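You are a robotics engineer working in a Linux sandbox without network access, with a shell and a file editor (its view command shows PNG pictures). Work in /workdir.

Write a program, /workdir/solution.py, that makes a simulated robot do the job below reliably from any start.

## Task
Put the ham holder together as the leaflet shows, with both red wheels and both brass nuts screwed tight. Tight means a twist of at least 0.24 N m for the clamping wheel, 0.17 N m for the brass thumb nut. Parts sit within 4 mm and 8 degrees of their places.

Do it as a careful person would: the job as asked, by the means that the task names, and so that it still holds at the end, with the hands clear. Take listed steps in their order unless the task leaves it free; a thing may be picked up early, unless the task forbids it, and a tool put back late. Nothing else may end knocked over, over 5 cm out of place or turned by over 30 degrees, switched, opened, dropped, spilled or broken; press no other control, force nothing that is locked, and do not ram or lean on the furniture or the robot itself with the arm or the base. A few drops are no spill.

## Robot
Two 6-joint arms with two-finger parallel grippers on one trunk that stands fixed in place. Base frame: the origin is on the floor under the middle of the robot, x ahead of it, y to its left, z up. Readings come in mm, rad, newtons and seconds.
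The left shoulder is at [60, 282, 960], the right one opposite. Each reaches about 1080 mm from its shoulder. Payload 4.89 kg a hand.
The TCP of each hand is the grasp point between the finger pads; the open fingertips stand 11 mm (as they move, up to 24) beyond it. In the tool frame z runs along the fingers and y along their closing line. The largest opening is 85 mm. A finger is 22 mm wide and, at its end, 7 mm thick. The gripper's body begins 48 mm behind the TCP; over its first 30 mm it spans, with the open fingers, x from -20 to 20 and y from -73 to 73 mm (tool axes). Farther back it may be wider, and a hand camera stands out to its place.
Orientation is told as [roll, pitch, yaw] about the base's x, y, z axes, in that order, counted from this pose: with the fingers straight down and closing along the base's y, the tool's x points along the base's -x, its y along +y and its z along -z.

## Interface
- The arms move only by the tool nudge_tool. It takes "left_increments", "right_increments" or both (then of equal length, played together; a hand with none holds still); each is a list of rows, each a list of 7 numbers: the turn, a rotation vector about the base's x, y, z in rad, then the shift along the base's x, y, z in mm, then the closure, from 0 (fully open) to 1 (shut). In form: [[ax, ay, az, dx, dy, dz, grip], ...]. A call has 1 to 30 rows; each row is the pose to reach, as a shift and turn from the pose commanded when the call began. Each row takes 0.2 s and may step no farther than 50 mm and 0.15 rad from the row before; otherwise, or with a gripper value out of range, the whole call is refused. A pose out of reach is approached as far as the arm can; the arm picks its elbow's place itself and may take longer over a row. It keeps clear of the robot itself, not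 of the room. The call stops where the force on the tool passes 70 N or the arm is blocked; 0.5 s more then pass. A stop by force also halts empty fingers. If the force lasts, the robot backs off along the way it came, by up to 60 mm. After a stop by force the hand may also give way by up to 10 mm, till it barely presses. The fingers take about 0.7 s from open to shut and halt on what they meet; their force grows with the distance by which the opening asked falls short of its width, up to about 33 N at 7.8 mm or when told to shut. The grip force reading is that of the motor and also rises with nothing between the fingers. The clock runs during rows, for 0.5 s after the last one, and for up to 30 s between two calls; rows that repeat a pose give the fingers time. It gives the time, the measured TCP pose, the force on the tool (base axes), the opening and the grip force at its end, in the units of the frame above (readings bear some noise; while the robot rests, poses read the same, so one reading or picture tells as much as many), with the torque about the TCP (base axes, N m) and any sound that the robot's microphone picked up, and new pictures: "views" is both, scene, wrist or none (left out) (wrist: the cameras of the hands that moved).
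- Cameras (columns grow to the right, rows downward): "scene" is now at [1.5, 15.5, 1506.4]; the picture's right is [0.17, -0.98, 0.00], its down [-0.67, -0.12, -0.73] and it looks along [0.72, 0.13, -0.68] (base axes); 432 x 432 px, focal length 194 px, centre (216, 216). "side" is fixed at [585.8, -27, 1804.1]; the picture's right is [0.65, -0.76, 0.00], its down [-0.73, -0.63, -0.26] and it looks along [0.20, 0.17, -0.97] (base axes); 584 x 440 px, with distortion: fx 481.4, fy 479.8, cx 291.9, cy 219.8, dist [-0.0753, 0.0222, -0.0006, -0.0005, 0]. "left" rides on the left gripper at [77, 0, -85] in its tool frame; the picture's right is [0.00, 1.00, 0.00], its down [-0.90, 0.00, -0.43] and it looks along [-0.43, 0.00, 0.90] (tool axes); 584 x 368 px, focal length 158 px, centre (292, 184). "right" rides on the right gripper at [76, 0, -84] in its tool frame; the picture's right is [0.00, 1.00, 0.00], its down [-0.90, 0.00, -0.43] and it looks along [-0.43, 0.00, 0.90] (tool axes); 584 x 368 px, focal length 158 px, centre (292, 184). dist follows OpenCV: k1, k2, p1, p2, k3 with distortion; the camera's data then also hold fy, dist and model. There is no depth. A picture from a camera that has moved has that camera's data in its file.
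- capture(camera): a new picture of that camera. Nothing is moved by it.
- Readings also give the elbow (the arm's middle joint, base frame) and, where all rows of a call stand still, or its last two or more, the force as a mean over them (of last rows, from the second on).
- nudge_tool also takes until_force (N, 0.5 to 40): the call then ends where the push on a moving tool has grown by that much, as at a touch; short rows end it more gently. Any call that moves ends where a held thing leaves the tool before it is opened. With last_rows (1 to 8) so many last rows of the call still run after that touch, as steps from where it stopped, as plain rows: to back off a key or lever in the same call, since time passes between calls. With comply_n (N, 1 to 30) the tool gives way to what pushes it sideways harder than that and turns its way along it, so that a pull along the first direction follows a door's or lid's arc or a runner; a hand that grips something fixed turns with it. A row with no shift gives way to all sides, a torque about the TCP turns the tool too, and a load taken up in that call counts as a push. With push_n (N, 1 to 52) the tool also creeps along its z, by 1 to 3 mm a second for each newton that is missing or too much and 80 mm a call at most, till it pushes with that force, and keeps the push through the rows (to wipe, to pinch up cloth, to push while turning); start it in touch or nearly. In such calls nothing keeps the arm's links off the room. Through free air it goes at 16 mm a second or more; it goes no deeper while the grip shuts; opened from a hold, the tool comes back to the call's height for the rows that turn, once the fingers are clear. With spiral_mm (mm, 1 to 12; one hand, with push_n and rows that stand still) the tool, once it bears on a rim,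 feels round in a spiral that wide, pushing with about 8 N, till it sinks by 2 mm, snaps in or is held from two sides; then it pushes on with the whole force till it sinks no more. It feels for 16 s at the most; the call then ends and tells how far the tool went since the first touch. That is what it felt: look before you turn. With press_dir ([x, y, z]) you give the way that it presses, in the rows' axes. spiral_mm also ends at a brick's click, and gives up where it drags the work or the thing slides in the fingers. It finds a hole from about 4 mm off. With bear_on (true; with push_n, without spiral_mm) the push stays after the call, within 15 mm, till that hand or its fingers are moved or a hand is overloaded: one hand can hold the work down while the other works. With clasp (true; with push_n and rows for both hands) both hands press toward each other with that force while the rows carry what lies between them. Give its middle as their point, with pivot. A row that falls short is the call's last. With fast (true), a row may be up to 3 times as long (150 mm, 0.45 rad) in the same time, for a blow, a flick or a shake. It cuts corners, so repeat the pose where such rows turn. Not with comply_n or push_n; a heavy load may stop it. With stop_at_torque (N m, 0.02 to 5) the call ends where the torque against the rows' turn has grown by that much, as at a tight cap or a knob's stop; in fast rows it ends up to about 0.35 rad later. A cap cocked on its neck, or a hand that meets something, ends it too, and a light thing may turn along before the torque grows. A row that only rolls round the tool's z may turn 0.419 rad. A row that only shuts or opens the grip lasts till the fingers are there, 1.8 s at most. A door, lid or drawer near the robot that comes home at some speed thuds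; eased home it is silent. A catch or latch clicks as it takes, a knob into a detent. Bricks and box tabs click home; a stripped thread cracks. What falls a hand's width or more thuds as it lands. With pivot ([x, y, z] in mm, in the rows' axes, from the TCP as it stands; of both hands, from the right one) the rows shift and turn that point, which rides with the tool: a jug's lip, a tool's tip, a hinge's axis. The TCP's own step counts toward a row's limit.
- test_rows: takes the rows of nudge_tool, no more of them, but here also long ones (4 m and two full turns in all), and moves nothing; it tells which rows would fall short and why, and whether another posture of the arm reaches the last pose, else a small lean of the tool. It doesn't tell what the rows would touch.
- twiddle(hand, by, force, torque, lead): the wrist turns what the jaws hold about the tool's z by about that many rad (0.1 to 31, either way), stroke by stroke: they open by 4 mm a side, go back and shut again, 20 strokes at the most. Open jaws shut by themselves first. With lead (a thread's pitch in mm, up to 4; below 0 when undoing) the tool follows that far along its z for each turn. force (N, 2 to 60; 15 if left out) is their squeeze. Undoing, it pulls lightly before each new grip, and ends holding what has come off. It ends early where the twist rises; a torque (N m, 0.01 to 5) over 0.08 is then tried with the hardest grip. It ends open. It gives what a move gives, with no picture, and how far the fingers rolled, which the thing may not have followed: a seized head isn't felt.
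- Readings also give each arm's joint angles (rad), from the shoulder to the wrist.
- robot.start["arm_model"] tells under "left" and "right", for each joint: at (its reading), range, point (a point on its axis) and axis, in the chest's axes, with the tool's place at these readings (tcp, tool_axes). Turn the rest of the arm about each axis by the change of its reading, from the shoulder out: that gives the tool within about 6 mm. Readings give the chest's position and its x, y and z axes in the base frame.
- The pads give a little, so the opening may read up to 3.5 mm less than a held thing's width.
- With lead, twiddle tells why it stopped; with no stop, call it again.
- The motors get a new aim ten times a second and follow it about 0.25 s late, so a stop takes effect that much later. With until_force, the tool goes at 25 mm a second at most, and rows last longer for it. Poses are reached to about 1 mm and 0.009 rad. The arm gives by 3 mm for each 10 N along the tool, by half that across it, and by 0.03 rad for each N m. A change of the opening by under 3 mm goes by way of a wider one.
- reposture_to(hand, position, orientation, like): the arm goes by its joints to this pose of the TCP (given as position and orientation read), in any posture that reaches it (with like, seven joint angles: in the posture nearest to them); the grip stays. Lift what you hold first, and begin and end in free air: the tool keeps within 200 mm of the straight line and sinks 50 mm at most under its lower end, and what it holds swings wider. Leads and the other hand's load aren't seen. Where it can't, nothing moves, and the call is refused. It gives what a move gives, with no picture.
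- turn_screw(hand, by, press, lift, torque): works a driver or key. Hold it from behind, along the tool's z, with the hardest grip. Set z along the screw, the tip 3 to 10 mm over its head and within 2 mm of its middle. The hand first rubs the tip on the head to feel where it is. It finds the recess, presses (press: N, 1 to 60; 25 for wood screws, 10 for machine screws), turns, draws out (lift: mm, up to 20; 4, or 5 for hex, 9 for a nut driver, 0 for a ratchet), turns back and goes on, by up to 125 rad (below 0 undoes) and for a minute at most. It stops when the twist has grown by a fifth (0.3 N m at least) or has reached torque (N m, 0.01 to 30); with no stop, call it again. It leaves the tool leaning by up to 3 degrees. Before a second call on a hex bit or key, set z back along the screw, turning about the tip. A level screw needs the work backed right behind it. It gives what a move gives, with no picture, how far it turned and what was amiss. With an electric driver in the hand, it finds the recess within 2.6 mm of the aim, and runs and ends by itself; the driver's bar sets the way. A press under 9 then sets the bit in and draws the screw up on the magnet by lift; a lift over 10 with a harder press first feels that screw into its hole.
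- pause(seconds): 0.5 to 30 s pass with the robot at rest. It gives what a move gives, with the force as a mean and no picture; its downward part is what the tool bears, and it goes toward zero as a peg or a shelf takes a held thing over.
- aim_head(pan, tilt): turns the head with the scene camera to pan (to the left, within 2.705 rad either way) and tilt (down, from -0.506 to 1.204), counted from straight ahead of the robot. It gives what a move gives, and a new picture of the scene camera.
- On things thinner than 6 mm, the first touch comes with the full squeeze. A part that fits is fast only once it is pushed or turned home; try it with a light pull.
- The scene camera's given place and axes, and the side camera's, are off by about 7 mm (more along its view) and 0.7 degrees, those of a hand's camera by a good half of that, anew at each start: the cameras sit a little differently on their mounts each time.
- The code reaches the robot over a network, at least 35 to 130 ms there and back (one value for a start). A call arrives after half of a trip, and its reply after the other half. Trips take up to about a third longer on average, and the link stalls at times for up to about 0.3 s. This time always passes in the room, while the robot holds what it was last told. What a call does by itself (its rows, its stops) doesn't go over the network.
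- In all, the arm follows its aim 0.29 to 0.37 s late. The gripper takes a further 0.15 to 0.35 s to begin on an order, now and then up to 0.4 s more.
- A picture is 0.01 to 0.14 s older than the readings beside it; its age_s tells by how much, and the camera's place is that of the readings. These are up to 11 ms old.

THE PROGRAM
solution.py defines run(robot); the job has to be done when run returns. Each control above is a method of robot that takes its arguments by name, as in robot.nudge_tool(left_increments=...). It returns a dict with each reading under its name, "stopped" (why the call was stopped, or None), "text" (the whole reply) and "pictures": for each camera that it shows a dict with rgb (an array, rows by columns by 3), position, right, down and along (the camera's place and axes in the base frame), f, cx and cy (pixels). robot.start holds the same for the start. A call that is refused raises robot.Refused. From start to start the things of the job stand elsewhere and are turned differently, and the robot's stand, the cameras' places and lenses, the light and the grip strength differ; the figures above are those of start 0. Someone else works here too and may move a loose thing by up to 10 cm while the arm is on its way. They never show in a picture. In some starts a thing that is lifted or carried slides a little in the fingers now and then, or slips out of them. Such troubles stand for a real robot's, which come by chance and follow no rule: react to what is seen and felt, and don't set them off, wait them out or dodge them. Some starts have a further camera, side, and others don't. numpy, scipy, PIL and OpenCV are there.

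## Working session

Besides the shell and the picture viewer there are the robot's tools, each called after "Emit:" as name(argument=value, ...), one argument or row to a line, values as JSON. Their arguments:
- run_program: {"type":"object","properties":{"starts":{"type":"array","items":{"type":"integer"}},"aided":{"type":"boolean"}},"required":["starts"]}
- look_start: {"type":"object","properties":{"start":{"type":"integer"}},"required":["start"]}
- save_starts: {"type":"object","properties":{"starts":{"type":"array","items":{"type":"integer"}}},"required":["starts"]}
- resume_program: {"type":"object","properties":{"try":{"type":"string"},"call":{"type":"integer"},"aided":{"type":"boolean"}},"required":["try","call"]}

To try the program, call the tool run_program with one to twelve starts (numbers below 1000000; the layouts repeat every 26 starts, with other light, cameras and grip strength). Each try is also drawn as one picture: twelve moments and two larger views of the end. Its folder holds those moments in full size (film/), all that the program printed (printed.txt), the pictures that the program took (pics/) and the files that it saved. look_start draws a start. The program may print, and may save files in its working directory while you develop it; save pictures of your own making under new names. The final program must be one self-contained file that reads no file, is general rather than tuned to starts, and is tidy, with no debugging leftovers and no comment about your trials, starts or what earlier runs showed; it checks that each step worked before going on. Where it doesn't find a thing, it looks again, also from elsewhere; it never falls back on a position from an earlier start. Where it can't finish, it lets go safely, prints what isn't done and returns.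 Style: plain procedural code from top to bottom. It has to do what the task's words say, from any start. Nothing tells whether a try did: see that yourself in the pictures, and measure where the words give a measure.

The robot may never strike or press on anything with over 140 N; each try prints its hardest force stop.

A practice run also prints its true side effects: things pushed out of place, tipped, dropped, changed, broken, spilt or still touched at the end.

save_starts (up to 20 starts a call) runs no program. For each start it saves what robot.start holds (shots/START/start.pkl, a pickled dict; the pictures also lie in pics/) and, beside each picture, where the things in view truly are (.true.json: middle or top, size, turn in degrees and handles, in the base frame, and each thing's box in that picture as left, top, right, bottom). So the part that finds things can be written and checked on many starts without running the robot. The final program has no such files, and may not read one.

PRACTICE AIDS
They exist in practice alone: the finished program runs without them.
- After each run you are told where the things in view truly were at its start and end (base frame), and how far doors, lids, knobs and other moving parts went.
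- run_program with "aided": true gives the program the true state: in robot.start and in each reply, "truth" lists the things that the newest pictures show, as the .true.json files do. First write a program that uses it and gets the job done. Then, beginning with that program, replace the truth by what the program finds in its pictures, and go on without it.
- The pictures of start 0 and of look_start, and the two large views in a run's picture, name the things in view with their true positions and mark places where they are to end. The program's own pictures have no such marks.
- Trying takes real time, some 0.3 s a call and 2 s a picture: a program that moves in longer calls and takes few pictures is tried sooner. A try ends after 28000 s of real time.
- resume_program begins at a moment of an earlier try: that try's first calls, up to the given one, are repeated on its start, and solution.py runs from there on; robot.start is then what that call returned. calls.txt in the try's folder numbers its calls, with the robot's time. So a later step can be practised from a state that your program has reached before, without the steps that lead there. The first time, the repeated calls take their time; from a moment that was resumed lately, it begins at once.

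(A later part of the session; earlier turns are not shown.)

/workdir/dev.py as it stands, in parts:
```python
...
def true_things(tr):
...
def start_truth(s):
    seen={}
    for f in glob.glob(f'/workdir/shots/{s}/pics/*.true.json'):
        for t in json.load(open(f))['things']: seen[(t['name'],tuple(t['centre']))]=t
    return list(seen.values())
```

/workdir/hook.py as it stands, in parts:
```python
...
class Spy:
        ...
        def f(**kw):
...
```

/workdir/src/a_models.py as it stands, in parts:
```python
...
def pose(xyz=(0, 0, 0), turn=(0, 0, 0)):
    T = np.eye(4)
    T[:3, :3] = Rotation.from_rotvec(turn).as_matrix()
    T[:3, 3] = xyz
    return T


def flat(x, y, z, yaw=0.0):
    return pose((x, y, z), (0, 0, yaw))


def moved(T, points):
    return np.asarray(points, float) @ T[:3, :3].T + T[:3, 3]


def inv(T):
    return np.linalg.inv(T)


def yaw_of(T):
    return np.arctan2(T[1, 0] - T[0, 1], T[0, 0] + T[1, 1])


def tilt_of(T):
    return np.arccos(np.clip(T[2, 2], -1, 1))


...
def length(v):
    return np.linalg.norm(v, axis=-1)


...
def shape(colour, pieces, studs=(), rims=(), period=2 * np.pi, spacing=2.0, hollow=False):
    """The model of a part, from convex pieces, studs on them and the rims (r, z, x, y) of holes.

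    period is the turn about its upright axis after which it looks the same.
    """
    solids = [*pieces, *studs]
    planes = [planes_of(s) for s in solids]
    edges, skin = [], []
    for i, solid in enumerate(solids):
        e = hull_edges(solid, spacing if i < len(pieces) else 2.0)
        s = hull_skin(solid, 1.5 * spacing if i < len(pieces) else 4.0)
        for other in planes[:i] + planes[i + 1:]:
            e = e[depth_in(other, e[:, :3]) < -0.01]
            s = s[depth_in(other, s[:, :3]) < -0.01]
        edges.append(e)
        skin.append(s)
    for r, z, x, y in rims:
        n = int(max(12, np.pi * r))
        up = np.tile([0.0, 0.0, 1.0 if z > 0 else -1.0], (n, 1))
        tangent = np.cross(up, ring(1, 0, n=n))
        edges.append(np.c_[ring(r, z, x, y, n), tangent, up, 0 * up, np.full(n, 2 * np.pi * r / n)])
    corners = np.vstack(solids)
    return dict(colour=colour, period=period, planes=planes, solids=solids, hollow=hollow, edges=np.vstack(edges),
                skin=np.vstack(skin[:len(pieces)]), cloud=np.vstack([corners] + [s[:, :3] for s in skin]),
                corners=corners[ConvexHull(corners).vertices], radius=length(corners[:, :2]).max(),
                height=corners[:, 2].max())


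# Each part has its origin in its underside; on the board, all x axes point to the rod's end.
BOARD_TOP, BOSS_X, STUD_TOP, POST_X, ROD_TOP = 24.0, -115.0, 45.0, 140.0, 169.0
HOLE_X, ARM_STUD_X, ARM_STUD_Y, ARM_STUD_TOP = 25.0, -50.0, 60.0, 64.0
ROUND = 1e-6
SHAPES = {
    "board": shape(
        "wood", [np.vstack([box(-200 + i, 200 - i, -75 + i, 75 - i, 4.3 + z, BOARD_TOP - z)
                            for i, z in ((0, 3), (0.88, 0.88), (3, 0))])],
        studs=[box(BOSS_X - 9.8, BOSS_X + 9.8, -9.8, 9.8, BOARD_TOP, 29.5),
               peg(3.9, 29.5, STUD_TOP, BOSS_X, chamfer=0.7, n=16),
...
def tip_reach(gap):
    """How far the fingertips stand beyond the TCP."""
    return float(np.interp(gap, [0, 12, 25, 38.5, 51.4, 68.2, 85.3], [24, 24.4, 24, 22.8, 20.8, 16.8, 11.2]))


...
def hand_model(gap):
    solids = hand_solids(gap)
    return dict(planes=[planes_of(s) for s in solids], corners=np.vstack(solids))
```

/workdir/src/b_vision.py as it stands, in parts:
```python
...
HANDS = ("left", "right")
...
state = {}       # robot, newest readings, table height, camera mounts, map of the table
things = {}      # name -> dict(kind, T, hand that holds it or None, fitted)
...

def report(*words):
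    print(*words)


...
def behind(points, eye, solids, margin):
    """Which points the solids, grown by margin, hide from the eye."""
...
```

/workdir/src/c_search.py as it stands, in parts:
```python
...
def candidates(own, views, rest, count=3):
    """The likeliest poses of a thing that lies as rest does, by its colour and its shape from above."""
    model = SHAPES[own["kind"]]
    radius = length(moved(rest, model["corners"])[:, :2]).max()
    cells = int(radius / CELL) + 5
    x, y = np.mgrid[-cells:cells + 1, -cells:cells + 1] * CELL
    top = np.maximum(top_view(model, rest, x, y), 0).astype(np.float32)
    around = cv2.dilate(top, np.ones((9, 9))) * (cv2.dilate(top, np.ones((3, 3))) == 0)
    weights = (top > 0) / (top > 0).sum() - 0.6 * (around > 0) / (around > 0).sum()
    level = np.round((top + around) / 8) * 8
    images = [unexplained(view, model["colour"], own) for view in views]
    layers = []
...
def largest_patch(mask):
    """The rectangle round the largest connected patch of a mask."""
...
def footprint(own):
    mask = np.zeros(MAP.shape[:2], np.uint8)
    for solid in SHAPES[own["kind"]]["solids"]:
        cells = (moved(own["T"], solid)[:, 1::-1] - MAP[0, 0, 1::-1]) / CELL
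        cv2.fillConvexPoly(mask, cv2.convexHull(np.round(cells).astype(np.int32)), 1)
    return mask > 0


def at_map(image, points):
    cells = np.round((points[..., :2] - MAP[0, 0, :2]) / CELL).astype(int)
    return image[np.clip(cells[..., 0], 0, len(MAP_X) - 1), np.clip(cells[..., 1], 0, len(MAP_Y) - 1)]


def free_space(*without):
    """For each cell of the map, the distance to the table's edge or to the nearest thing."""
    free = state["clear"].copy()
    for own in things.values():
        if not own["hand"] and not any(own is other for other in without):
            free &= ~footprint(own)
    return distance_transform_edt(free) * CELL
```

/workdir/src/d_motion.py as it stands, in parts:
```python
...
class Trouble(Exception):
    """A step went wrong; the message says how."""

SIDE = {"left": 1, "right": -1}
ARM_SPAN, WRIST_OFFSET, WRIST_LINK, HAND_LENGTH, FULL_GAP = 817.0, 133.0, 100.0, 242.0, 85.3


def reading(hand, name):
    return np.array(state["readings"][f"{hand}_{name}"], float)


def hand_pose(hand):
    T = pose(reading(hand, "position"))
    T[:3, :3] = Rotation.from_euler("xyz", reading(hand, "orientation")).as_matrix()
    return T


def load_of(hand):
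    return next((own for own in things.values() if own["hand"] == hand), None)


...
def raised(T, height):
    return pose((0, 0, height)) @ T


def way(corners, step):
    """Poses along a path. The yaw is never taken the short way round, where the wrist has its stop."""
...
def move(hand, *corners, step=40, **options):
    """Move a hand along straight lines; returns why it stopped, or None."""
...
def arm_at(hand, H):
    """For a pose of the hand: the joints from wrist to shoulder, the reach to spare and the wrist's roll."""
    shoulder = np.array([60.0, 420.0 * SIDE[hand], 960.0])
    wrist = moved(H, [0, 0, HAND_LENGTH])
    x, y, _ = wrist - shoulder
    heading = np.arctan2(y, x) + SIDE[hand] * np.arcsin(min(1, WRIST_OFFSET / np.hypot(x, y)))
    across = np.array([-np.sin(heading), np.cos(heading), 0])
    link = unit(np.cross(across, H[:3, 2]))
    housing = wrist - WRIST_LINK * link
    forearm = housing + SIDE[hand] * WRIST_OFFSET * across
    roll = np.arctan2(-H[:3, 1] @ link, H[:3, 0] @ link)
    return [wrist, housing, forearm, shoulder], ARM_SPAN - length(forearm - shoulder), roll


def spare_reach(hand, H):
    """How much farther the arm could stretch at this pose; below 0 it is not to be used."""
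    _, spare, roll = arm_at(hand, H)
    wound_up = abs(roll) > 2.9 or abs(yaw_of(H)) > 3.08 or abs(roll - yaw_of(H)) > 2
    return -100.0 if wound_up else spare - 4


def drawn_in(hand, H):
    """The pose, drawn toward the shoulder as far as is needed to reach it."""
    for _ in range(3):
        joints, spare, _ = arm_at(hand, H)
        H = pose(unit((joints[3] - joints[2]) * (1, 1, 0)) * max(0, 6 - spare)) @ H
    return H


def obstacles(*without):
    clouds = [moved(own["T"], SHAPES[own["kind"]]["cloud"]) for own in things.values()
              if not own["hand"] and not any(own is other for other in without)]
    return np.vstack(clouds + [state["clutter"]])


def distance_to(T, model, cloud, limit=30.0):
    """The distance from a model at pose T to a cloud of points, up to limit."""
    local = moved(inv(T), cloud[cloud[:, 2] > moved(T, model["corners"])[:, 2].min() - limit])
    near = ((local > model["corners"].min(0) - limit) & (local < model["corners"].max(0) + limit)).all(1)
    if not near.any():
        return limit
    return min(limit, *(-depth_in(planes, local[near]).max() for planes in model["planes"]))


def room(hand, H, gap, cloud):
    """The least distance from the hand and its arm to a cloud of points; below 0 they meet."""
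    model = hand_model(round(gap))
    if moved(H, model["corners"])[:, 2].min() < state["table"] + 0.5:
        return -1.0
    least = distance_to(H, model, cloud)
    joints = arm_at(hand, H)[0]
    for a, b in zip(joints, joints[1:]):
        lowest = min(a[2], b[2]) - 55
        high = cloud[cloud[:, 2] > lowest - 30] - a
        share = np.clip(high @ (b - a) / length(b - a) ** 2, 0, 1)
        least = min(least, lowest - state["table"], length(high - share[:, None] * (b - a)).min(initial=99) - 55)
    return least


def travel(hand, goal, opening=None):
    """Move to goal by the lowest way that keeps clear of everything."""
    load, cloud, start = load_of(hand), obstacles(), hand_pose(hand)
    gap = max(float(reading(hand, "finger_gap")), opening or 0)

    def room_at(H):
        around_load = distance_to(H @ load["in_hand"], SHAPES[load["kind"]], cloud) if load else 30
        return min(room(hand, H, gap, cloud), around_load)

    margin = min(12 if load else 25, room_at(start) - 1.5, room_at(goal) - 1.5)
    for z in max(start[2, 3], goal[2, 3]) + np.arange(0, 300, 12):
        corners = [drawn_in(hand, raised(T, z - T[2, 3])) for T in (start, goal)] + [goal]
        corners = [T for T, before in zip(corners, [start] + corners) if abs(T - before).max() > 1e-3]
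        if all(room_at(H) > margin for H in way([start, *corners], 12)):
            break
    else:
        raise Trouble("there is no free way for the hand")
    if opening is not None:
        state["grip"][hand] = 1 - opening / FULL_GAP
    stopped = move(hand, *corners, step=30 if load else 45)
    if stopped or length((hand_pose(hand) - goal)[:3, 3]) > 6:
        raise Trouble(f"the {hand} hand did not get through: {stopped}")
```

```bash
cd /workdir && python3 - <<'EOF'
s=open('src/d_motion.py').read()
s=s.replace('clouds + [state["clutter"]]','clouds + [state["leaflet"]]')
old=s[s.index('def travel'):]
new='''def free_way(hand, goal, gap):
    """The corners of the lowest way to goal that keeps clear of everything: up, across and down."""
    load, cloud, start = load_of(hand), obstacles(), hand_pose(hand)

    def room_at(H):
        if not load:
            return room(hand, H, gap, cloud)
        T, model = H @ load["in_hand"], SHAPES[load["kind"]]
        return min(room(hand, H, gap, cloud), distance_to(T, model, cloud), lowest_of(T, model) - state["table"])

    tight = min(3, room_at(start) - 1.5, room_at(goal) - 1.5)
    for margin, rise in product((12 if load else 22, 6), range(0, 300, 9)):
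        z = max(start[2, 3], goal[2, 3]) + rise
        up, across = (drawn_in(hand, raised(T, z - T[2, 3])) for T in (start, goal))
        legs = ((up, across, margin), (start, up, tight), (across, goal, tight))
        if all(room_at(H) > least for a, b, least in legs for H in way([a, b], 12)):
            return [b for a, b in ((start, up), (up, across)) if abs(a - b).max() > 1e-3] + [goal]
    raise Trouble("there is no free way for the hand")


def travel(hand, goal, opening=None):
    corners = free_way(hand, goal, max(float(reading(hand, "finger_gap")), opening or 0))
    if opening is not None:
        state["grip"][hand] = 1 - opening / FULL_GAP
    stopped = move(hand, *corners, step=30 if load_of(hand) else 45)
    if stopped or length((hand_pose(hand) - goal)[:3, 3]) > 15:
        raise Trouble(f"the {hand} hand did not get through: {stopped}")


def park(hand):
    place = flat(540, 430 if hand == "left" else -300, state["table"] + 280)
    if length((hand_pose(hand) - place)[:3, 3]) > 20:
        travel(hand, place)
'''
s=s.replace(old,new)
s=s.replace('''def distance_to(T, model, cloud, limit=30.0):''','''def lowest_of(T, model):
    return moved(T, model["corners"])[:, 2].min()


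def distance_to(T, model, cloud, limit=30.0):''')
s=s.replace('''cloud[cloud[:, 2] > moved(T, model["corners"])[:, 2].min() - limit])''','''cloud[cloud[:, 2] > lowest_of(T, model) - limit])''')
s=s.replace('''if moved(H, model["corners"])[:, 2].min() < state["table"] + 0.5:''','''if lowest_of(H, model) < state["table"] + 0.5:''')
s=s.replace('''SIDE = {"left": 1, "right": -1}
''','''SIDE = {"left": 1, "right": -1}
SHOULDER = {hand: np.array([60.0, 420.0 * side, 960.0]) for hand, side in SIDE.items()}
''')
s=s.replace('''    shoulder = np.array([60.0, 420.0 * SIDE[hand], 960.0])
    wrist = moved(H, [0, 0, HAND_LENGTH])
''','''    shoulder, wrist = SHOULDER[hand], moved(H, [0, 0, HAND_LENGTH])
''')
s=s.replace('''def drawn_in(hand, H):''','''def spare_upright(x, y, z):
    """The same for the left hand, upright, at many points at once."""
    shoulder = SHOULDER["left"]
    level = np.sqrt(ARM_SPAN ** 2 - (z + HAND_LENGTH - shoulder[2]) ** 2)
    return np.hypot(level + WRIST_LINK, WRIST_OFFSET) - np.hypot(x - shoulder[0], y - shoulder[1]) - 4


def drawn_in(hand, H):''')
open('src/d_motion.py','w').write(s)
EOF
cat > src/e_grasps.py <<'EOF'


# ---------------------------------------------------------------- ways to hold the parts

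def grasp(x, y, z, yaw, width, tilt=0.0, twist=0.0, lean=0.0, slack=9.0, back=45.0, cost=0.0):
    """A grasp with the fingertips at (x, y, z) of a part, closing across yaw.

    tilt turns the hand about its closing line and lean about the line across that. With twist the
    hand comes in askew and the part swings round as the fingers shut. slack is the room left on
    either side of the part and back the distance from which the hand goes in.
    """
    hold = flat(x, y, z + 11 * np.sin(abs(tilt)), yaw) @ pose(turn=(lean, tilt, 0)) \
        @ flat(0, 0, tip_reach(width))
    take = flat(x, y, 0, twist) @ flat(-x, -y, 0) @ hold
    opening = FULL_GAP if twist else width + 2 * slack
    return dict(hold=hold, take=take, width=width, opening=opening, twist=twist, back=flat(0, 0, back),
                cost=cost + 12 * abs(tilt) + 60 * abs(twist))


def both_ways(x, y, z, yaw, width, tilts=(0,), **more):
    return [grasp(x, y, z, yaw + turn, width, np.radians(tilt), **more) for turn in (0, np.pi) for tilt in tilts]


def all_round(z, width, tilts=(0,), **more):
    return [g for yaw in np.arange(12) * np.pi / 12 for g in both_ways(0, 0, z, yaw, width, tilts, **more)]


ACROSS, TILTS = np.pi / 2, (0, -15, 15, -30, 30, 45)
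DISH_GRASPS = [grasp(59.8 * np.cos(a), 59.8 * np.sin(a), 8, a + side * ACROSS, 2, lean=side * 0.49, slack=5, back=35)
               for a in np.arange(18) * np.pi / 9 for side in (1, -1)]

# For putting a part in its place:
FITTING_GRASPS = {
    "dish": DISH_GRASPS,
    "cradle": [grasp(0, side * 61, 17, turn * side * ACROSS, 40, back=50, cost=4 - 4 * turn)
               for side in (1, -1) for turn in (1, -1)],
    "wheel": all_round(5, 34, slack=7, back=35),
    "nut": all_round(5, 24.2, slack=7, back=32),
    "dowel": all_round(19, 12, back=32),
    "post": [grasp(-5, 0, 80, np.pi, 40, back=50), grasp(-5, 0, 80, 0, 40, back=50, cost=2)],
    "arm": [grasp(-17, 0, 3, np.pi, 40), grasp(-17, 0, 3, 0, 40, cost=2)],
    "saddle": both_ways(0, 0, 2.5, ACROSS, 28),
    "bar": both_ways(0, 0, 7, ACROSS, 28, back=35),
}

# For moving it to another spot on the table:
SHIFTING_GRASPS = {
    "dish": DISH_GRASPS,
    "cradle": [g for y in (-61, 61) for g in both_ways(0, y, 15, ACROSS, 40, TILTS, back=55)],
    "wheel": all_round(4, 34, (0, 20, 40), slack=6),
    "nut": all_round(3, 24.2, (0, 20, 40), slack=6),
    "dowel": all_round(19, 12, (0, 20, 40)),
    "post": both_ways(0, 0, 86, 0, 40, TILTS, back=55)
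    + [grasp(end * 28, 0, z, (1 - end) * ACROSS, 40, 0.8, twist, back=60, cost=10)
       for end in (1, -1) for z in (8, 24) for twist in np.arange(-7, 8) * 0.11],
    "arm": both_ways(-17, 0, 3, 0, 40, TILTS) + both_ways(15, 0, 3, 0, 40, TILTS, cost=8)
    + [g for y in (-36, 36) for g in both_ways(-50, y, 3, ACROSS, 32, TILTS, back=70, cost=8)],
    "saddle": [g for y in (-45, 0, 45) for g in both_ways(0, y, 2.5, ACROSS, 28, TILTS, cost=abs(y) / 5)],
    "bar": both_ways(0, 0, 5, ACROSS, 28, TILTS)
    + [g for y in (-30, 30) for g in both_ways(0, y, 2, ACROSS, 28, TILTS, cost=8)],
}


# ---------------------------------------------------------------- the leaflet's steps

def step(name, on, place, catches, rests=0.0, pitch=None, torque=None):
    """The part name goes to a place on the part on.

    catches are the heights over that place at which a pin enters one of its holes. A threaded
    part rests on its thread at about the height rests, and is then screwed down to torque.
    """
    return dict(name=name, on=on, place=flat(*place), catches=catches, rests=rests, pitch=pitch, torque=torque)


WHEEL, NUT = dict(rests=8.0, pitch=1.25, torque=0.36), dict(rests=8.0, pitch=1.0, torque=0.26)
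STEPS = [
    step("dish", "board", (BOSS_X, 0, 24), (21,)),
    step("cradle", "board", (BOSS_X, 0, 27), (18,)),
    step("wheel 1", "board", (BOSS_X, 0, 31), (14,), **WHEEL),
    step("post", "board", (POST_X, 0, 24), (145, 14)),
    step("dowel", "post", (-HOLE_X, 0, 94), (16,)),
    step("arm", "board", (POST_X, 0, 134), (35, 16)),
    step("wheel 2", "board", (POST_X + HOLE_X, 0, 154), (15,), **WHEEL),
    step("saddle", "arm", (ARM_STUD_X, 0, 20), (44,)),
    step("bar", "arm", (ARM_STUD_X, 0, 46), (18,)),
    step("nut 1", "arm", (ARM_STUD_X, -ARM_STUD_Y, 51), (13,), **NUT),
    step("nut 2", "arm", (ARM_STUD_X, ARM_STUD_Y, 51), (13,), **NUT),
]


def place_of(job):
    return things[job["on"]]["T"] @ job["place"]


# ---------------------------------------------------------------- choosing grasps and places

def grasp_room(hand, H, chosen, cloud):
    """The room for the hand at a grasp and on its way in; below 0 if it is out of reach."""
    back = H @ chosen["back"]
    if spare_reach(hand, H) < 0 or spare_reach(hand, back) < 0:
        return -1.0
    least = 30.0
    for T, gap in ((H, chosen["opening"]), (H, chosen["width"]), (back, chosen["opening"])):
        least = min(least, room(hand, T, gap, cloud)) if least > 0 else least
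    return least


def usable_grasps(hand, own, T, grasps, cloud):
    """The grasps that a hand can take of a part at T, with their costs, the best first."""
    itself = moved(T, SHAPES[own["kind"]]["cloud"])
    found = []
    for chosen in grasps:
        H = T @ chosen["take"]
        around = grasp_room(hand, H, chosen, cloud)
        if around > 2.5 and distance_to(H, hand_model(round(chosen["opening"])), itself) > 2:
            found.append((chosen["cost"] + abs(yaw_of(H)) - min(around, 12) - min(spare_reach(hand, H), 20) / 4,
                          chosen))
    return sorted(found, key=lambda f: f[0])


def plan_fitting(own, T, job):
    """The best grasp of a part at T for putting it in its place and its turn there, or None."""
    cloud, goal = obstacles(own), place_of(job)
    turns = np.arange(0, 2 * np.pi - 0.1, max(SHAPES[own["kind"]]["period"], np.pi / 6))
    plans = []
    for cost, chosen in usable_grasps("left", own, T, FITTING_GRASPS[own["kind"]], cloud)[:6]:
        for turn in turns:
            H = goal @ flat(0, 0, 0, turn) @ chosen["hold"]
            spare = spare_reach("left", raised(H, job["catches"][0] + 8))
            around = grasp_room("left", H, chosen, cloud) if spare > 0 else -1
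            if around > 1:
                plans.append((cost + abs(yaw_of(H)) - min(around, 6) - min(spare, 20) / 4, chosen, turn))
    return min(plans, key=lambda p: p[0])[1:] if plans else None


def free_places(own):
    """Poses on the table with room for a part: cost, lack of reach for the left hand and pose, the best first."""
    space, model = free_space(own), SHAPES[own["kind"]]
    spots = MAP[::6, ::6][space[::6, ::6] > 25]
    lack = np.maximum(0, 15 - spare_upright(spots[:, 0], spots[:, 1], state["table"] + model["height"] + 70))
    places = []
    for turn in np.arange(-6, 6) * np.pi / 6:
        T = flat(0, 0, state["table"], yaw_of(own["T"]) + turn)
        outline = moved(T, model["cloud"][::len(model["cloud"]) // 150 + 1])
        around = at_map(space, spots[:, None] + outline).min(1)
        cost = 0.5 * lack + 0.03 * length((spots - own["T"][:3, 3])[:, :2]) + 2 * abs(turn) \
            - 0.5 * np.minimum(around, 45)
        places += [(cost[k], lack[k], pose(spots[k]) @ T) for k in np.flatnonzero((around > 14) & (lack < 150))]
    return sorted(places, key=lambda p: p[0])


def plan_shift(own, job):
    """The hand, grasp and place that best bring a part to where it can be taken for fitting."""
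    cloud, places = obstacles(own), free_places(own)
    best, suits = (np.inf, None), {}
    for hand in HANDS:
        for cost, chosen in usable_grasps(hand, own, own["T"], SHIFTING_GRASPS[own["kind"]], cloud)[:8]:
            for k, (place_cost, lack, T) in enumerate(places):
                if cost + place_cost >= best[0] or len(suits) > 40:
                    break
                if grasp_room(hand, T @ chosen["hold"], chosen, cloud) > 6:
                    if not lack and k not in suits:
                        suits[k] = plan_fitting(own, T, job) is not None
                    if lack or suits[k]:
                        best = (cost + place_cost, (hand, chosen, T))
    if best[1] is None:
        raise Trouble("neither hand can get at it")
    return best[1]


# ---------------------------------------------------------------- choosing where the board goes

STUD_TO_MIDDLE, FOOT_SPREAD = 125.0, 170.0      # from the boss to the centre of friction, and the spread of that
HIGH_POINTS = np.array([(135, 0, 290), (165, 0, 215), (90, -60, 250), (90, 60, 250)])      # of the TCP, on the board


def trailed(slide, shift):
    """Where the board (x and y of its boss, yaw) comes as its boss is drawn by shift: it swings in behind."""
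    yaw = slide[..., 2]
    swing = (np.sin(yaw) * shift[..., 0] - np.cos(yaw) * shift[..., 1]) * STUD_TO_MIDDLE
    return slide + np.concatenate([shift, swing[..., None] / (FOOT_SPREAD ** 2 + STUD_TO_MIDDLE ** 2)], -1)


def on_slid_board(slide, points):
    x, y, yaw = np.moveaxis(slide, -1, 0)[..., None]
    u, v = points[:, 0] - BOSS_X, points[:, 1]
    return np.stack([x + u * np.cos(yaw) - v * np.sin(yaw), y + u * np.sin(yaw) + v * np.cos(yaw)], -1)


def slide_of(board):
    return np.array([*moved(board["T"], [BOSS_X, 0, 0])[:2], yaw_of(board["T"])])


def spare_over_board(slide):
    """The least reach that the left arm has to spare for the work on the board's far end."""
    x, y = np.moveaxis(on_slid_board(slide, HIGH_POINTS), -1, 0)
    return spare_upright(x, y, state["table"] + HIGH_POINTS[:, 2]).min(-1)


def plan_slide():
    """The first leg of the best way of two legs to draw the board into reach; None if it may as well stay."""
    start, space = slide_of(things["board"]), free_space(*assembly())
    sides = np.linspace(-1, 1, 25)
    outline = np.array([(200 * a, 75 * b) for s in sides for a, b in ((s, 1), (s, -1), (1, s), (-1, s))])
    legs = np.array(list(product(np.arange(-120, 31, 15.0), np.arange(-50, 226, 25.0))))
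    ways = np.array([(a, b) for a in legs for b in legs if a.any() or not b.any()])
    slide, tightest = np.tile(start, (len(ways), 1)), np.full(len(ways), 99.0)
    at_start = at_map(space, on_slid_board(start, outline))
    for leg in np.repeat([0, 1], 8):
        slide = trailed(slide, ways[:, leg] / 8)
        around = at_map(space, on_slid_board(slide, outline))
        tightest = np.minimum(tightest, (around - np.minimum(at_start - 3, 14)).min(1))
    cost = 0.03 * length(ways).sum(1) - np.minimum(spare_over_board(slide), 18) - 0.25 * np.minimum(around.min(1), 45) \
        - 4 * np.minimum(tightest, 0) + 100 * np.maximum(0, abs(slide[:, 2] - start[2]) - 0.3)
    stay = cost[~ways.any((1, 2))][0]
    return ways[cost.argmin(), 0] if cost.min() < stay - 4 else None
EOF
python3 - <<'EOF'
s=open('/workdir/src/b_vision.py').read()
s=s.replace('''def report(*words):''','''def assembly():
    return [own for own in things.values() if own["fitted"]]


def report(*words):''')
open('/workdir/src/b_vision.py','w').write(s)
EOF
cat > t9.py <<'EOF'
import os
os.environ['OMP_NUM_THREADS']='1';os.environ['OPENBLAS_NUM_THREADS']='1'
exec(open('dev.py').read())
F=pickle.load(open('free.pkl','rb'))
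def setup(s):
    things.clear();TT=true_things(start_truth(s));state['table']=740.
    for n,t in TT.items(): things[n[:-1]+' '+n[-1] if n[-1] in '12' else n]=t
    things['board']['fitted']=True
    xs=np.arange(520,1400,4.)
    free=F[s][np.clip(((xs[-1]-MAP[...,0])/4).round().astype(int),0,219),np.clip(((950-MAP[...,1])/4).round().astype(int),0,387)]
    state['over_table']=(MAP[...,0]>610)&(MAP[...,1]>-450)&(MAP[...,1]<850)
    cov=cv2.dilate(np.uint8(np.any([footprint(t) for t in things.values()],0)),np.ones((9,9)))>0
    heap=largest_patch(cv2.morphologyEx(np.uint8(state['over_table']&~free&~cov&(MAP[...,0]>990)),cv2.MORPH_OPEN,np.ones((25,25))))
    height=np.minimum(4*distance_transform_edt(heap)*CELL,300);state['clear']=state['over_table']&~heap
    state['leaflet']=(MAP+(740+height)[...,None]*(0,0,1))[::3,::3][heap[::3,::3]]
def draw():
    im=np.dstack([state['over_table']*160,state['clear']*90,np.any([footprint(t) for t in things.values()],0)*255]).astype(np.uint8)
    return np.ascontiguousarray(im[::-1,::-1])
if __name__=='__main__':
  for s in [int(a) for a in sys.argv[1:]]:
    setup(s);out=[];t0=time.time();im0=draw()
    for job in STEPS:
        own=things[job['name']]
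        if job['name']=='wheel 1':
            path=0;y0=yaw_of(things['board']['T'])
            for k in range(10):
                leg=plan_slide()
                if leg is None: break
                leg=leg*min(1,90/length(leg));sl=slide_of(things['board']);path+=length(leg)
                for i in range(8): sl=trailed(sl,leg/8)
                D=flat(sl[0],sl[1],740,sl[2])@flat(-BOSS_X,0,0)@inv(things['board']['T'])
                for t in assembly(): t['T']=D@t['T']
            out.append(f"slide n={k} {path:.0f}mm {np.degrees(yaw_of(things['board']['T'])-y0):.0f}deg spare {spare_over_board(slide_of(things['board'])):.0f};");im1=draw()
        for k in range(4):
            p=plan_fitting(own,own['T'],job)
            if p: break
            try: h,g,T=plan_shift(own,job)
            except Trouble as t: out.append(f"!!!{job['name']} {t}");break
            H=own['T']@g['take']
            out.append(f"{job['name']}:{h[0]} t{np.degrees(tilt_of(H)):.0f}"+(f" tw{np.degrees(g['twist']):.0f}" if g['twist'] else '')+f"->({T[0,3]:.0f},{T[1,3]:.0f})");own['T']=T
        if not p: out.append('!!!FAIL')
        own['T']=place_of(job);own['fitted']=True
    print(s,round(time.time()-t0),*out,flush=True)
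    cv2.imwrite(f'v/map{s}.png',cv2.addWeighted(im0,.3,im1,.7,0))
EOF
(python3 t9.py 0 1 2 3 4 5 6 7 8 9 10 11 12 > v/o1.txt 2>&1 &  python3 t9.py 13 14 15 16 17 18 19 20 21 22 23 24 25 > v/o2.txt 2>&1; wait); cat v/o1.txt v/o2.txt
```

```text
Still running in the background as job /tmp/bash_jobs.1000/879ba37cb10d (pid 1992).
```

```bash
cd /workdir && cat v/o1.txt v/o2.txt
```

```text
0 67 !!!dish neither hand can get at it !!!FAIL slide n=5 389mm 10deg spare 21; !!!wheel 1 neither hand can get at it !!!FAIL post:r t30->(862,66) arm:r t0->(700,-204)
1 56 !!!dish neither hand can get at it !!!FAIL slide n=4 346mm 5deg spare 19; !!!wheel 1 neither hand can get at it !!!FAIL post:r t30->(862,66) arm:r t0->(718,-186)
2 66 !!!dish neither hand can get at it !!!FAIL slide n=4 351mm 7deg spare 21; !!!wheel 1 neither hand can get at it !!!FAIL post:r t45->(862,66)
3 48 !!!dish neither hand can get at it !!!FAIL slide n=4 257mm 2deg spare 19; !!!wheel 1 neither hand can get at it !!!FAIL post:r t30->(862,84) arm:r t0->(736,-168)
4 45 !!!dish neither hand can get at it !!!FAIL slide n=4 342mm 11deg spare 18; !!!wheel 1 neither hand can get at it !!!FAIL post:l t45->(844,48)
5 90 !!!dish neither hand can get at it !!!FAIL slide n=5 425mm 6deg spare 22; !!!wheel 1 neither hand can get at it !!!FAIL post:r t30->(862,66) arm:r t0->(700,-204)
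6 99 !!!dish neither hand can get at it !!!FAIL slide n=3 270mm 4deg spare 18; !!!wheel 1 neither hand can get at it !!!FAIL post:r t15->(862,66)
7 69 !!!dish neither hand can get at it !!!FAIL slide n=5 405mm 8deg spare 19; !!!wheel 1 neither hand can get at it !!!FAIL post:l t46->(844,48)
13 83 !!!dish neither hand can get at it !!!FAIL slide n=7 408mm 15deg spare 17; !!!wheel 1 neither hand can get at it !!!FAIL post:r t46 tw25->(862,66) arm:r t0->(736,-150)
14 54 !!!dish neither hand can get at it !!!FAIL slide n=6 400mm 13deg spare 19; !!!wheel 1 neither hand can get at it !!!FAIL post:r t30->(862,66) arm:r t0->(718,-186)
15 68 !!!dish neither hand can get at it !!!FAIL slide n=5 302mm 10deg spare 19; !!!wheel 1 neither hand can get at it !!!FAIL post:r t15->(844,48) wheel 2:l t20->(718,372)
16 47 !!!dish neither hand can get at it !!!FAIL slide n=6 499mm 18deg spare 20; !!!wheel 1 neither hand can get at it !!!FAIL post:r t15->(844,48) saddle:l t0->(736,-60)
17 50 !!!dish neither hand can get at it !!!FAIL slide n=4 360mm 8deg spare 20; !!!wheel 1 neither hand can get at it !!!FAIL post:r t30->(844,48)
18 93 !!!dish neither hand can get at it !!!FAIL slide n=3 256mm 6deg spare 19; !!!wheel 1 neither hand can get at it !!!FAIL post:r t15->(862,66) arm:r t0->(718,-168)
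19 98 !!!dish neither hand can get at it !!!FAIL slide n=3 202mm 10deg spare 12; !!!wheel 1 neither hand can get at it !!!FAIL post:r t46 tw-6->(862,66) arm:r t0->(700,-204)
20 65 !!!dish neither hand can get at it !!!FAIL slide n=4 360mm 16deg spare 22; !!!wheel 1 neither hand can get at it !!!FAIL post:r t15->(862,84)
```

```bash
cd /workdir && kill -- -$(cat /tmp/bash_jobs.1000/879ba37cb10d/pid); python3 - <<'EOF'
s=open('src/a_models.py').read()
old=s[s.index('    corners = np.vstack(solids)\n'):s.index('# Each part has its origin')]
new='''    corners = np.vstack(solids)
    cloud = np.vstack([corners] + [s[:, :3] for s in skin])
    if hollow:
        cloud[length(cloud[:, :2]) < rims[-1][0], 2] = rims[0][1]
    return dict(colour=colour, period=period, planes=planes, solids=solids, hollow=hollow, edges=np.vstack(edges),
                skin=np.vstack(skin[:len(pieces)]), cloud=cloud, corners=corners[ConvexHull(corners).vertices],
                radius=length(corners[:, :2]).max(), height=corners[:, 2].max())


'''
s=s.replace(old,new)
s=s.replace('''    period is the turn about its upright axis after which it looks the same.
''','''    period is the turn about its upright axis after which it looks the same. A hollow part is open
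    within its last rim, down to its first.
''')
open('src/a_models.py','w').write(s)
s=open('src/e_grasps.py').read()
s=s.replace('''        if around > 2.5 and distance_to(H, hand_model(round(chosen["opening"])), itself) > 2:''','''        if around > 2.5 and (model["hollow"] or distance_to(H, hand_model(round(chosen["opening"])), itself) > 2):''')
s=s.replace('''    itself = moved(T, SHAPES[own["kind"]]["cloud"])
    found = []''','''    model = SHAPES[own["kind"]]
    itself, found = moved(T, model["cloud"]), []''')
open('src/e_grasps.py','w').write(s)
EOF
python3 -m cProfile -s cumtime t9.py 0 | head -30
```

```text
0 21 slide n=5 389mm 10deg spare 21; post:r t30->(862,66) arm:r t0->(700,-204)
         2035404 function calls (2020247 primitive calls) in 23.051 seconds

   Ordered by: cumulative time

   ncalls  tottime  percall  cumtime  percall filename:lineno(function)
    412/1    0.032    0.000   23.054   23.054 {built-in method builtins.exec}
        1    0.012    0.012   23.054   23.054 t9.py:1(<module>)
        6    0.515    0.086   11.510    1.918 <string>:1040(plan_slide)
      795    0.013    0.000    8.124    0.010 <string>:937(grasp_room)
     1862    1.023    0.001    7.843    0.004 <string>:793(room)
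       14    0.013    0.001    7.298    0.521 <string>:961(plan_fitting)
     2083    0.994    0.000    6.211    0.003 <string>:784(distance_to)
      126    3.014    0.024    6.180    0.049 <string>:636(at_map)
      109    3.200    0.029    4.273    0.039 <string>:1024(on_slid_board)
    20284    1.048    0.000    4.069    0.000 <string>:790(<genexpr>)
       18    0.008    0.000    3.581    0.199 <string>:948(usable_grasps)
   200193    3.183    0.000    3.183    0.000 {method 'reduce' of 'numpy.ufunc' objects}
    18616    1.075    0.000    2.947    0.000 <string>:92(depth_in)
       60    0.006    0.000    2.806    0.047 __init__.py:1(<module>)
     6355    0.012    0.000    2.717    0.000 fromnumeric.py:51(_wrapfunc)
        2    0.000    0.000    2.221    1.110 <string>:992(plan_shift)
    39161    0.044    0.000    1.999    0.000 {method 'max' of 'numpy.ndarray' objects}
        1    0.000    0.000    1.981    1.981 <string>:1(<module>)
    39402    0.022    0.000    1.956    0.000 _methods.py:41(_amax)
      423    0.002    0.000    1.846    0.004 fromnumeric.py:3618(round)
      596    1.845    0.003    1.845    0.003 {method 'round' of 'numpy.ndarray' objects}
      109    1.064    0.010    1.064    0.010 shape_base.py:380(stack)
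    507/8    0.006    0.000    1.016    0.127 <frozen importlib._bootstrap>:1349(_find_and_load)
    506/8    0.004    0.000    1.015    0.127 <frozen importlib._bootstrap>:1304(_find_and_load_unlocked)
```

```bash
cd /workdir && sed -i 's/cost = 0.03 \* length(ways).sum(1) - np.minimum(spare_over_board(slide), 18)/cost = 0.04 * length(ways).sum(1) - np.minimum(spare_over_board(slide), 12)/' src/e_grasps.py && (timeout 560 python3 t9.py 0 1 2 3 4 5 6 7 8 9 10 11 12 > v/o1.txt 2>&1 &  timeout 560 python3 t9.py 13 14 15 16 17 18 19 20 21 22 23 24 25 > v/o2.txt 2>&1; wait); cat v/o1.txt v/o2.txt
python3 -c "
import cv2,numpy as np
ims=[cv2.imread(f'v/map{s}.png') for s in (0,2,5,8,9,12,13,16,19,20,22,23)]
im=np.vstack([np.hstack(ims[i:i+3]) for i in (0,3,6,9)]);cv2.imwrite('v/a.png',im);print(im.shape)"
```

```text
0 26 slide n=5 376mm 9deg spare 13; post:r t30->(862,66) arm:r t0->(700,-204)
1 20 slide n=3 270mm 2deg spare 11; post:r t30->(862,66) arm:r t0->(718,-186)
2 25 slide n=4 320mm 5deg spare 12; post:r t45->(862,66)
3 30 slide n=3 191mm 2deg spare 13; post:r t30->(862,84) arm:r t0->(736,-168) wheel 2:l t40->(700,408)
4 33 slide n=5 300mm 12deg spare 12; post:l t45->(844,48)
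5 33 slide n=5 405mm 4deg spare 17; post:r t30->(862,66) arm:r t0->(700,-204)
6 30 slide n=4 360mm 3deg spare 12; post:r t15->(862,66)
7 35 slide n=5 403mm 8deg spare 17; post:l t46->(844,48)
8 33 slide n=5 389mm 19deg spare 14; post:r t45->(880,120) arm:r t0->(736,-150)
9 28 slide n=5 190mm 0deg spare 5; !!!post neither hand can get at it !!!FAIL arm:r t0->(700,-204)
10 21 slide n=3 200mm 7deg spare 12; post:r t30->(862,66) arm:r t0->(700,-204)
11 38 slide n=6 451mm 20deg spare 11; post:r t30->(880,102) arm:r t0->(718,-168)
12 54 slide n=6 468mm 17deg spare 15; post:l t46 tw13->(880,102)
13 23 slide n=3 256mm 7deg spare 12; post:r t46 tw25->(862,66) arm:r t0->(736,-150)
14 28 slide n=5 387mm 9deg spare 12; post:r t30->(862,66) arm:r t0->(718,-186)
15 22 slide n=3 256mm 6deg spare 8; post:r t15->(844,48)
16 36 slide n=5 382mm 9deg spare 10; post:r t15->(844,48) wheel 2:l t40->(718,444) saddle:l t0->(736,-60)
17 26 slide n=4 360mm 6deg spare 15; post:r t30->(844,48)
18 30 slide n=4 237mm 4deg spare 13; post:r t15->(862,66) arm:r t0->(718,-168)
19 35 slide n=5 187mm 8deg spare 6; post:r t46 tw-6->(862,66) arm:r t0->(700,-204)
20 30 slide n=4 357mm 14deg spare 18; post:r t15->(862,84)
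21 37 slide n=4 261mm 14deg spare 14; post:r t15->(862,84) arm:r t0->(736,-150) wheel 2:l t20->(718,390)
22 27 slide n=5 361mm 9deg spare 13; post:r t30->(862,84) arm:r t0->(718,-168)
23 24 slide n=3 209mm 9deg spare 10; post:r t46 tw-44->(862,66) arm:r t0->(700,-186)
24 37 slide n=6 433mm 12deg spare 13; post:l t45->(844,30)
25 35 slide n=2 162mm 9deg spare 12; post:r t46 tw-19->(862,66) arm:r t0->(700,-204)
(960, 1440, 3)
```

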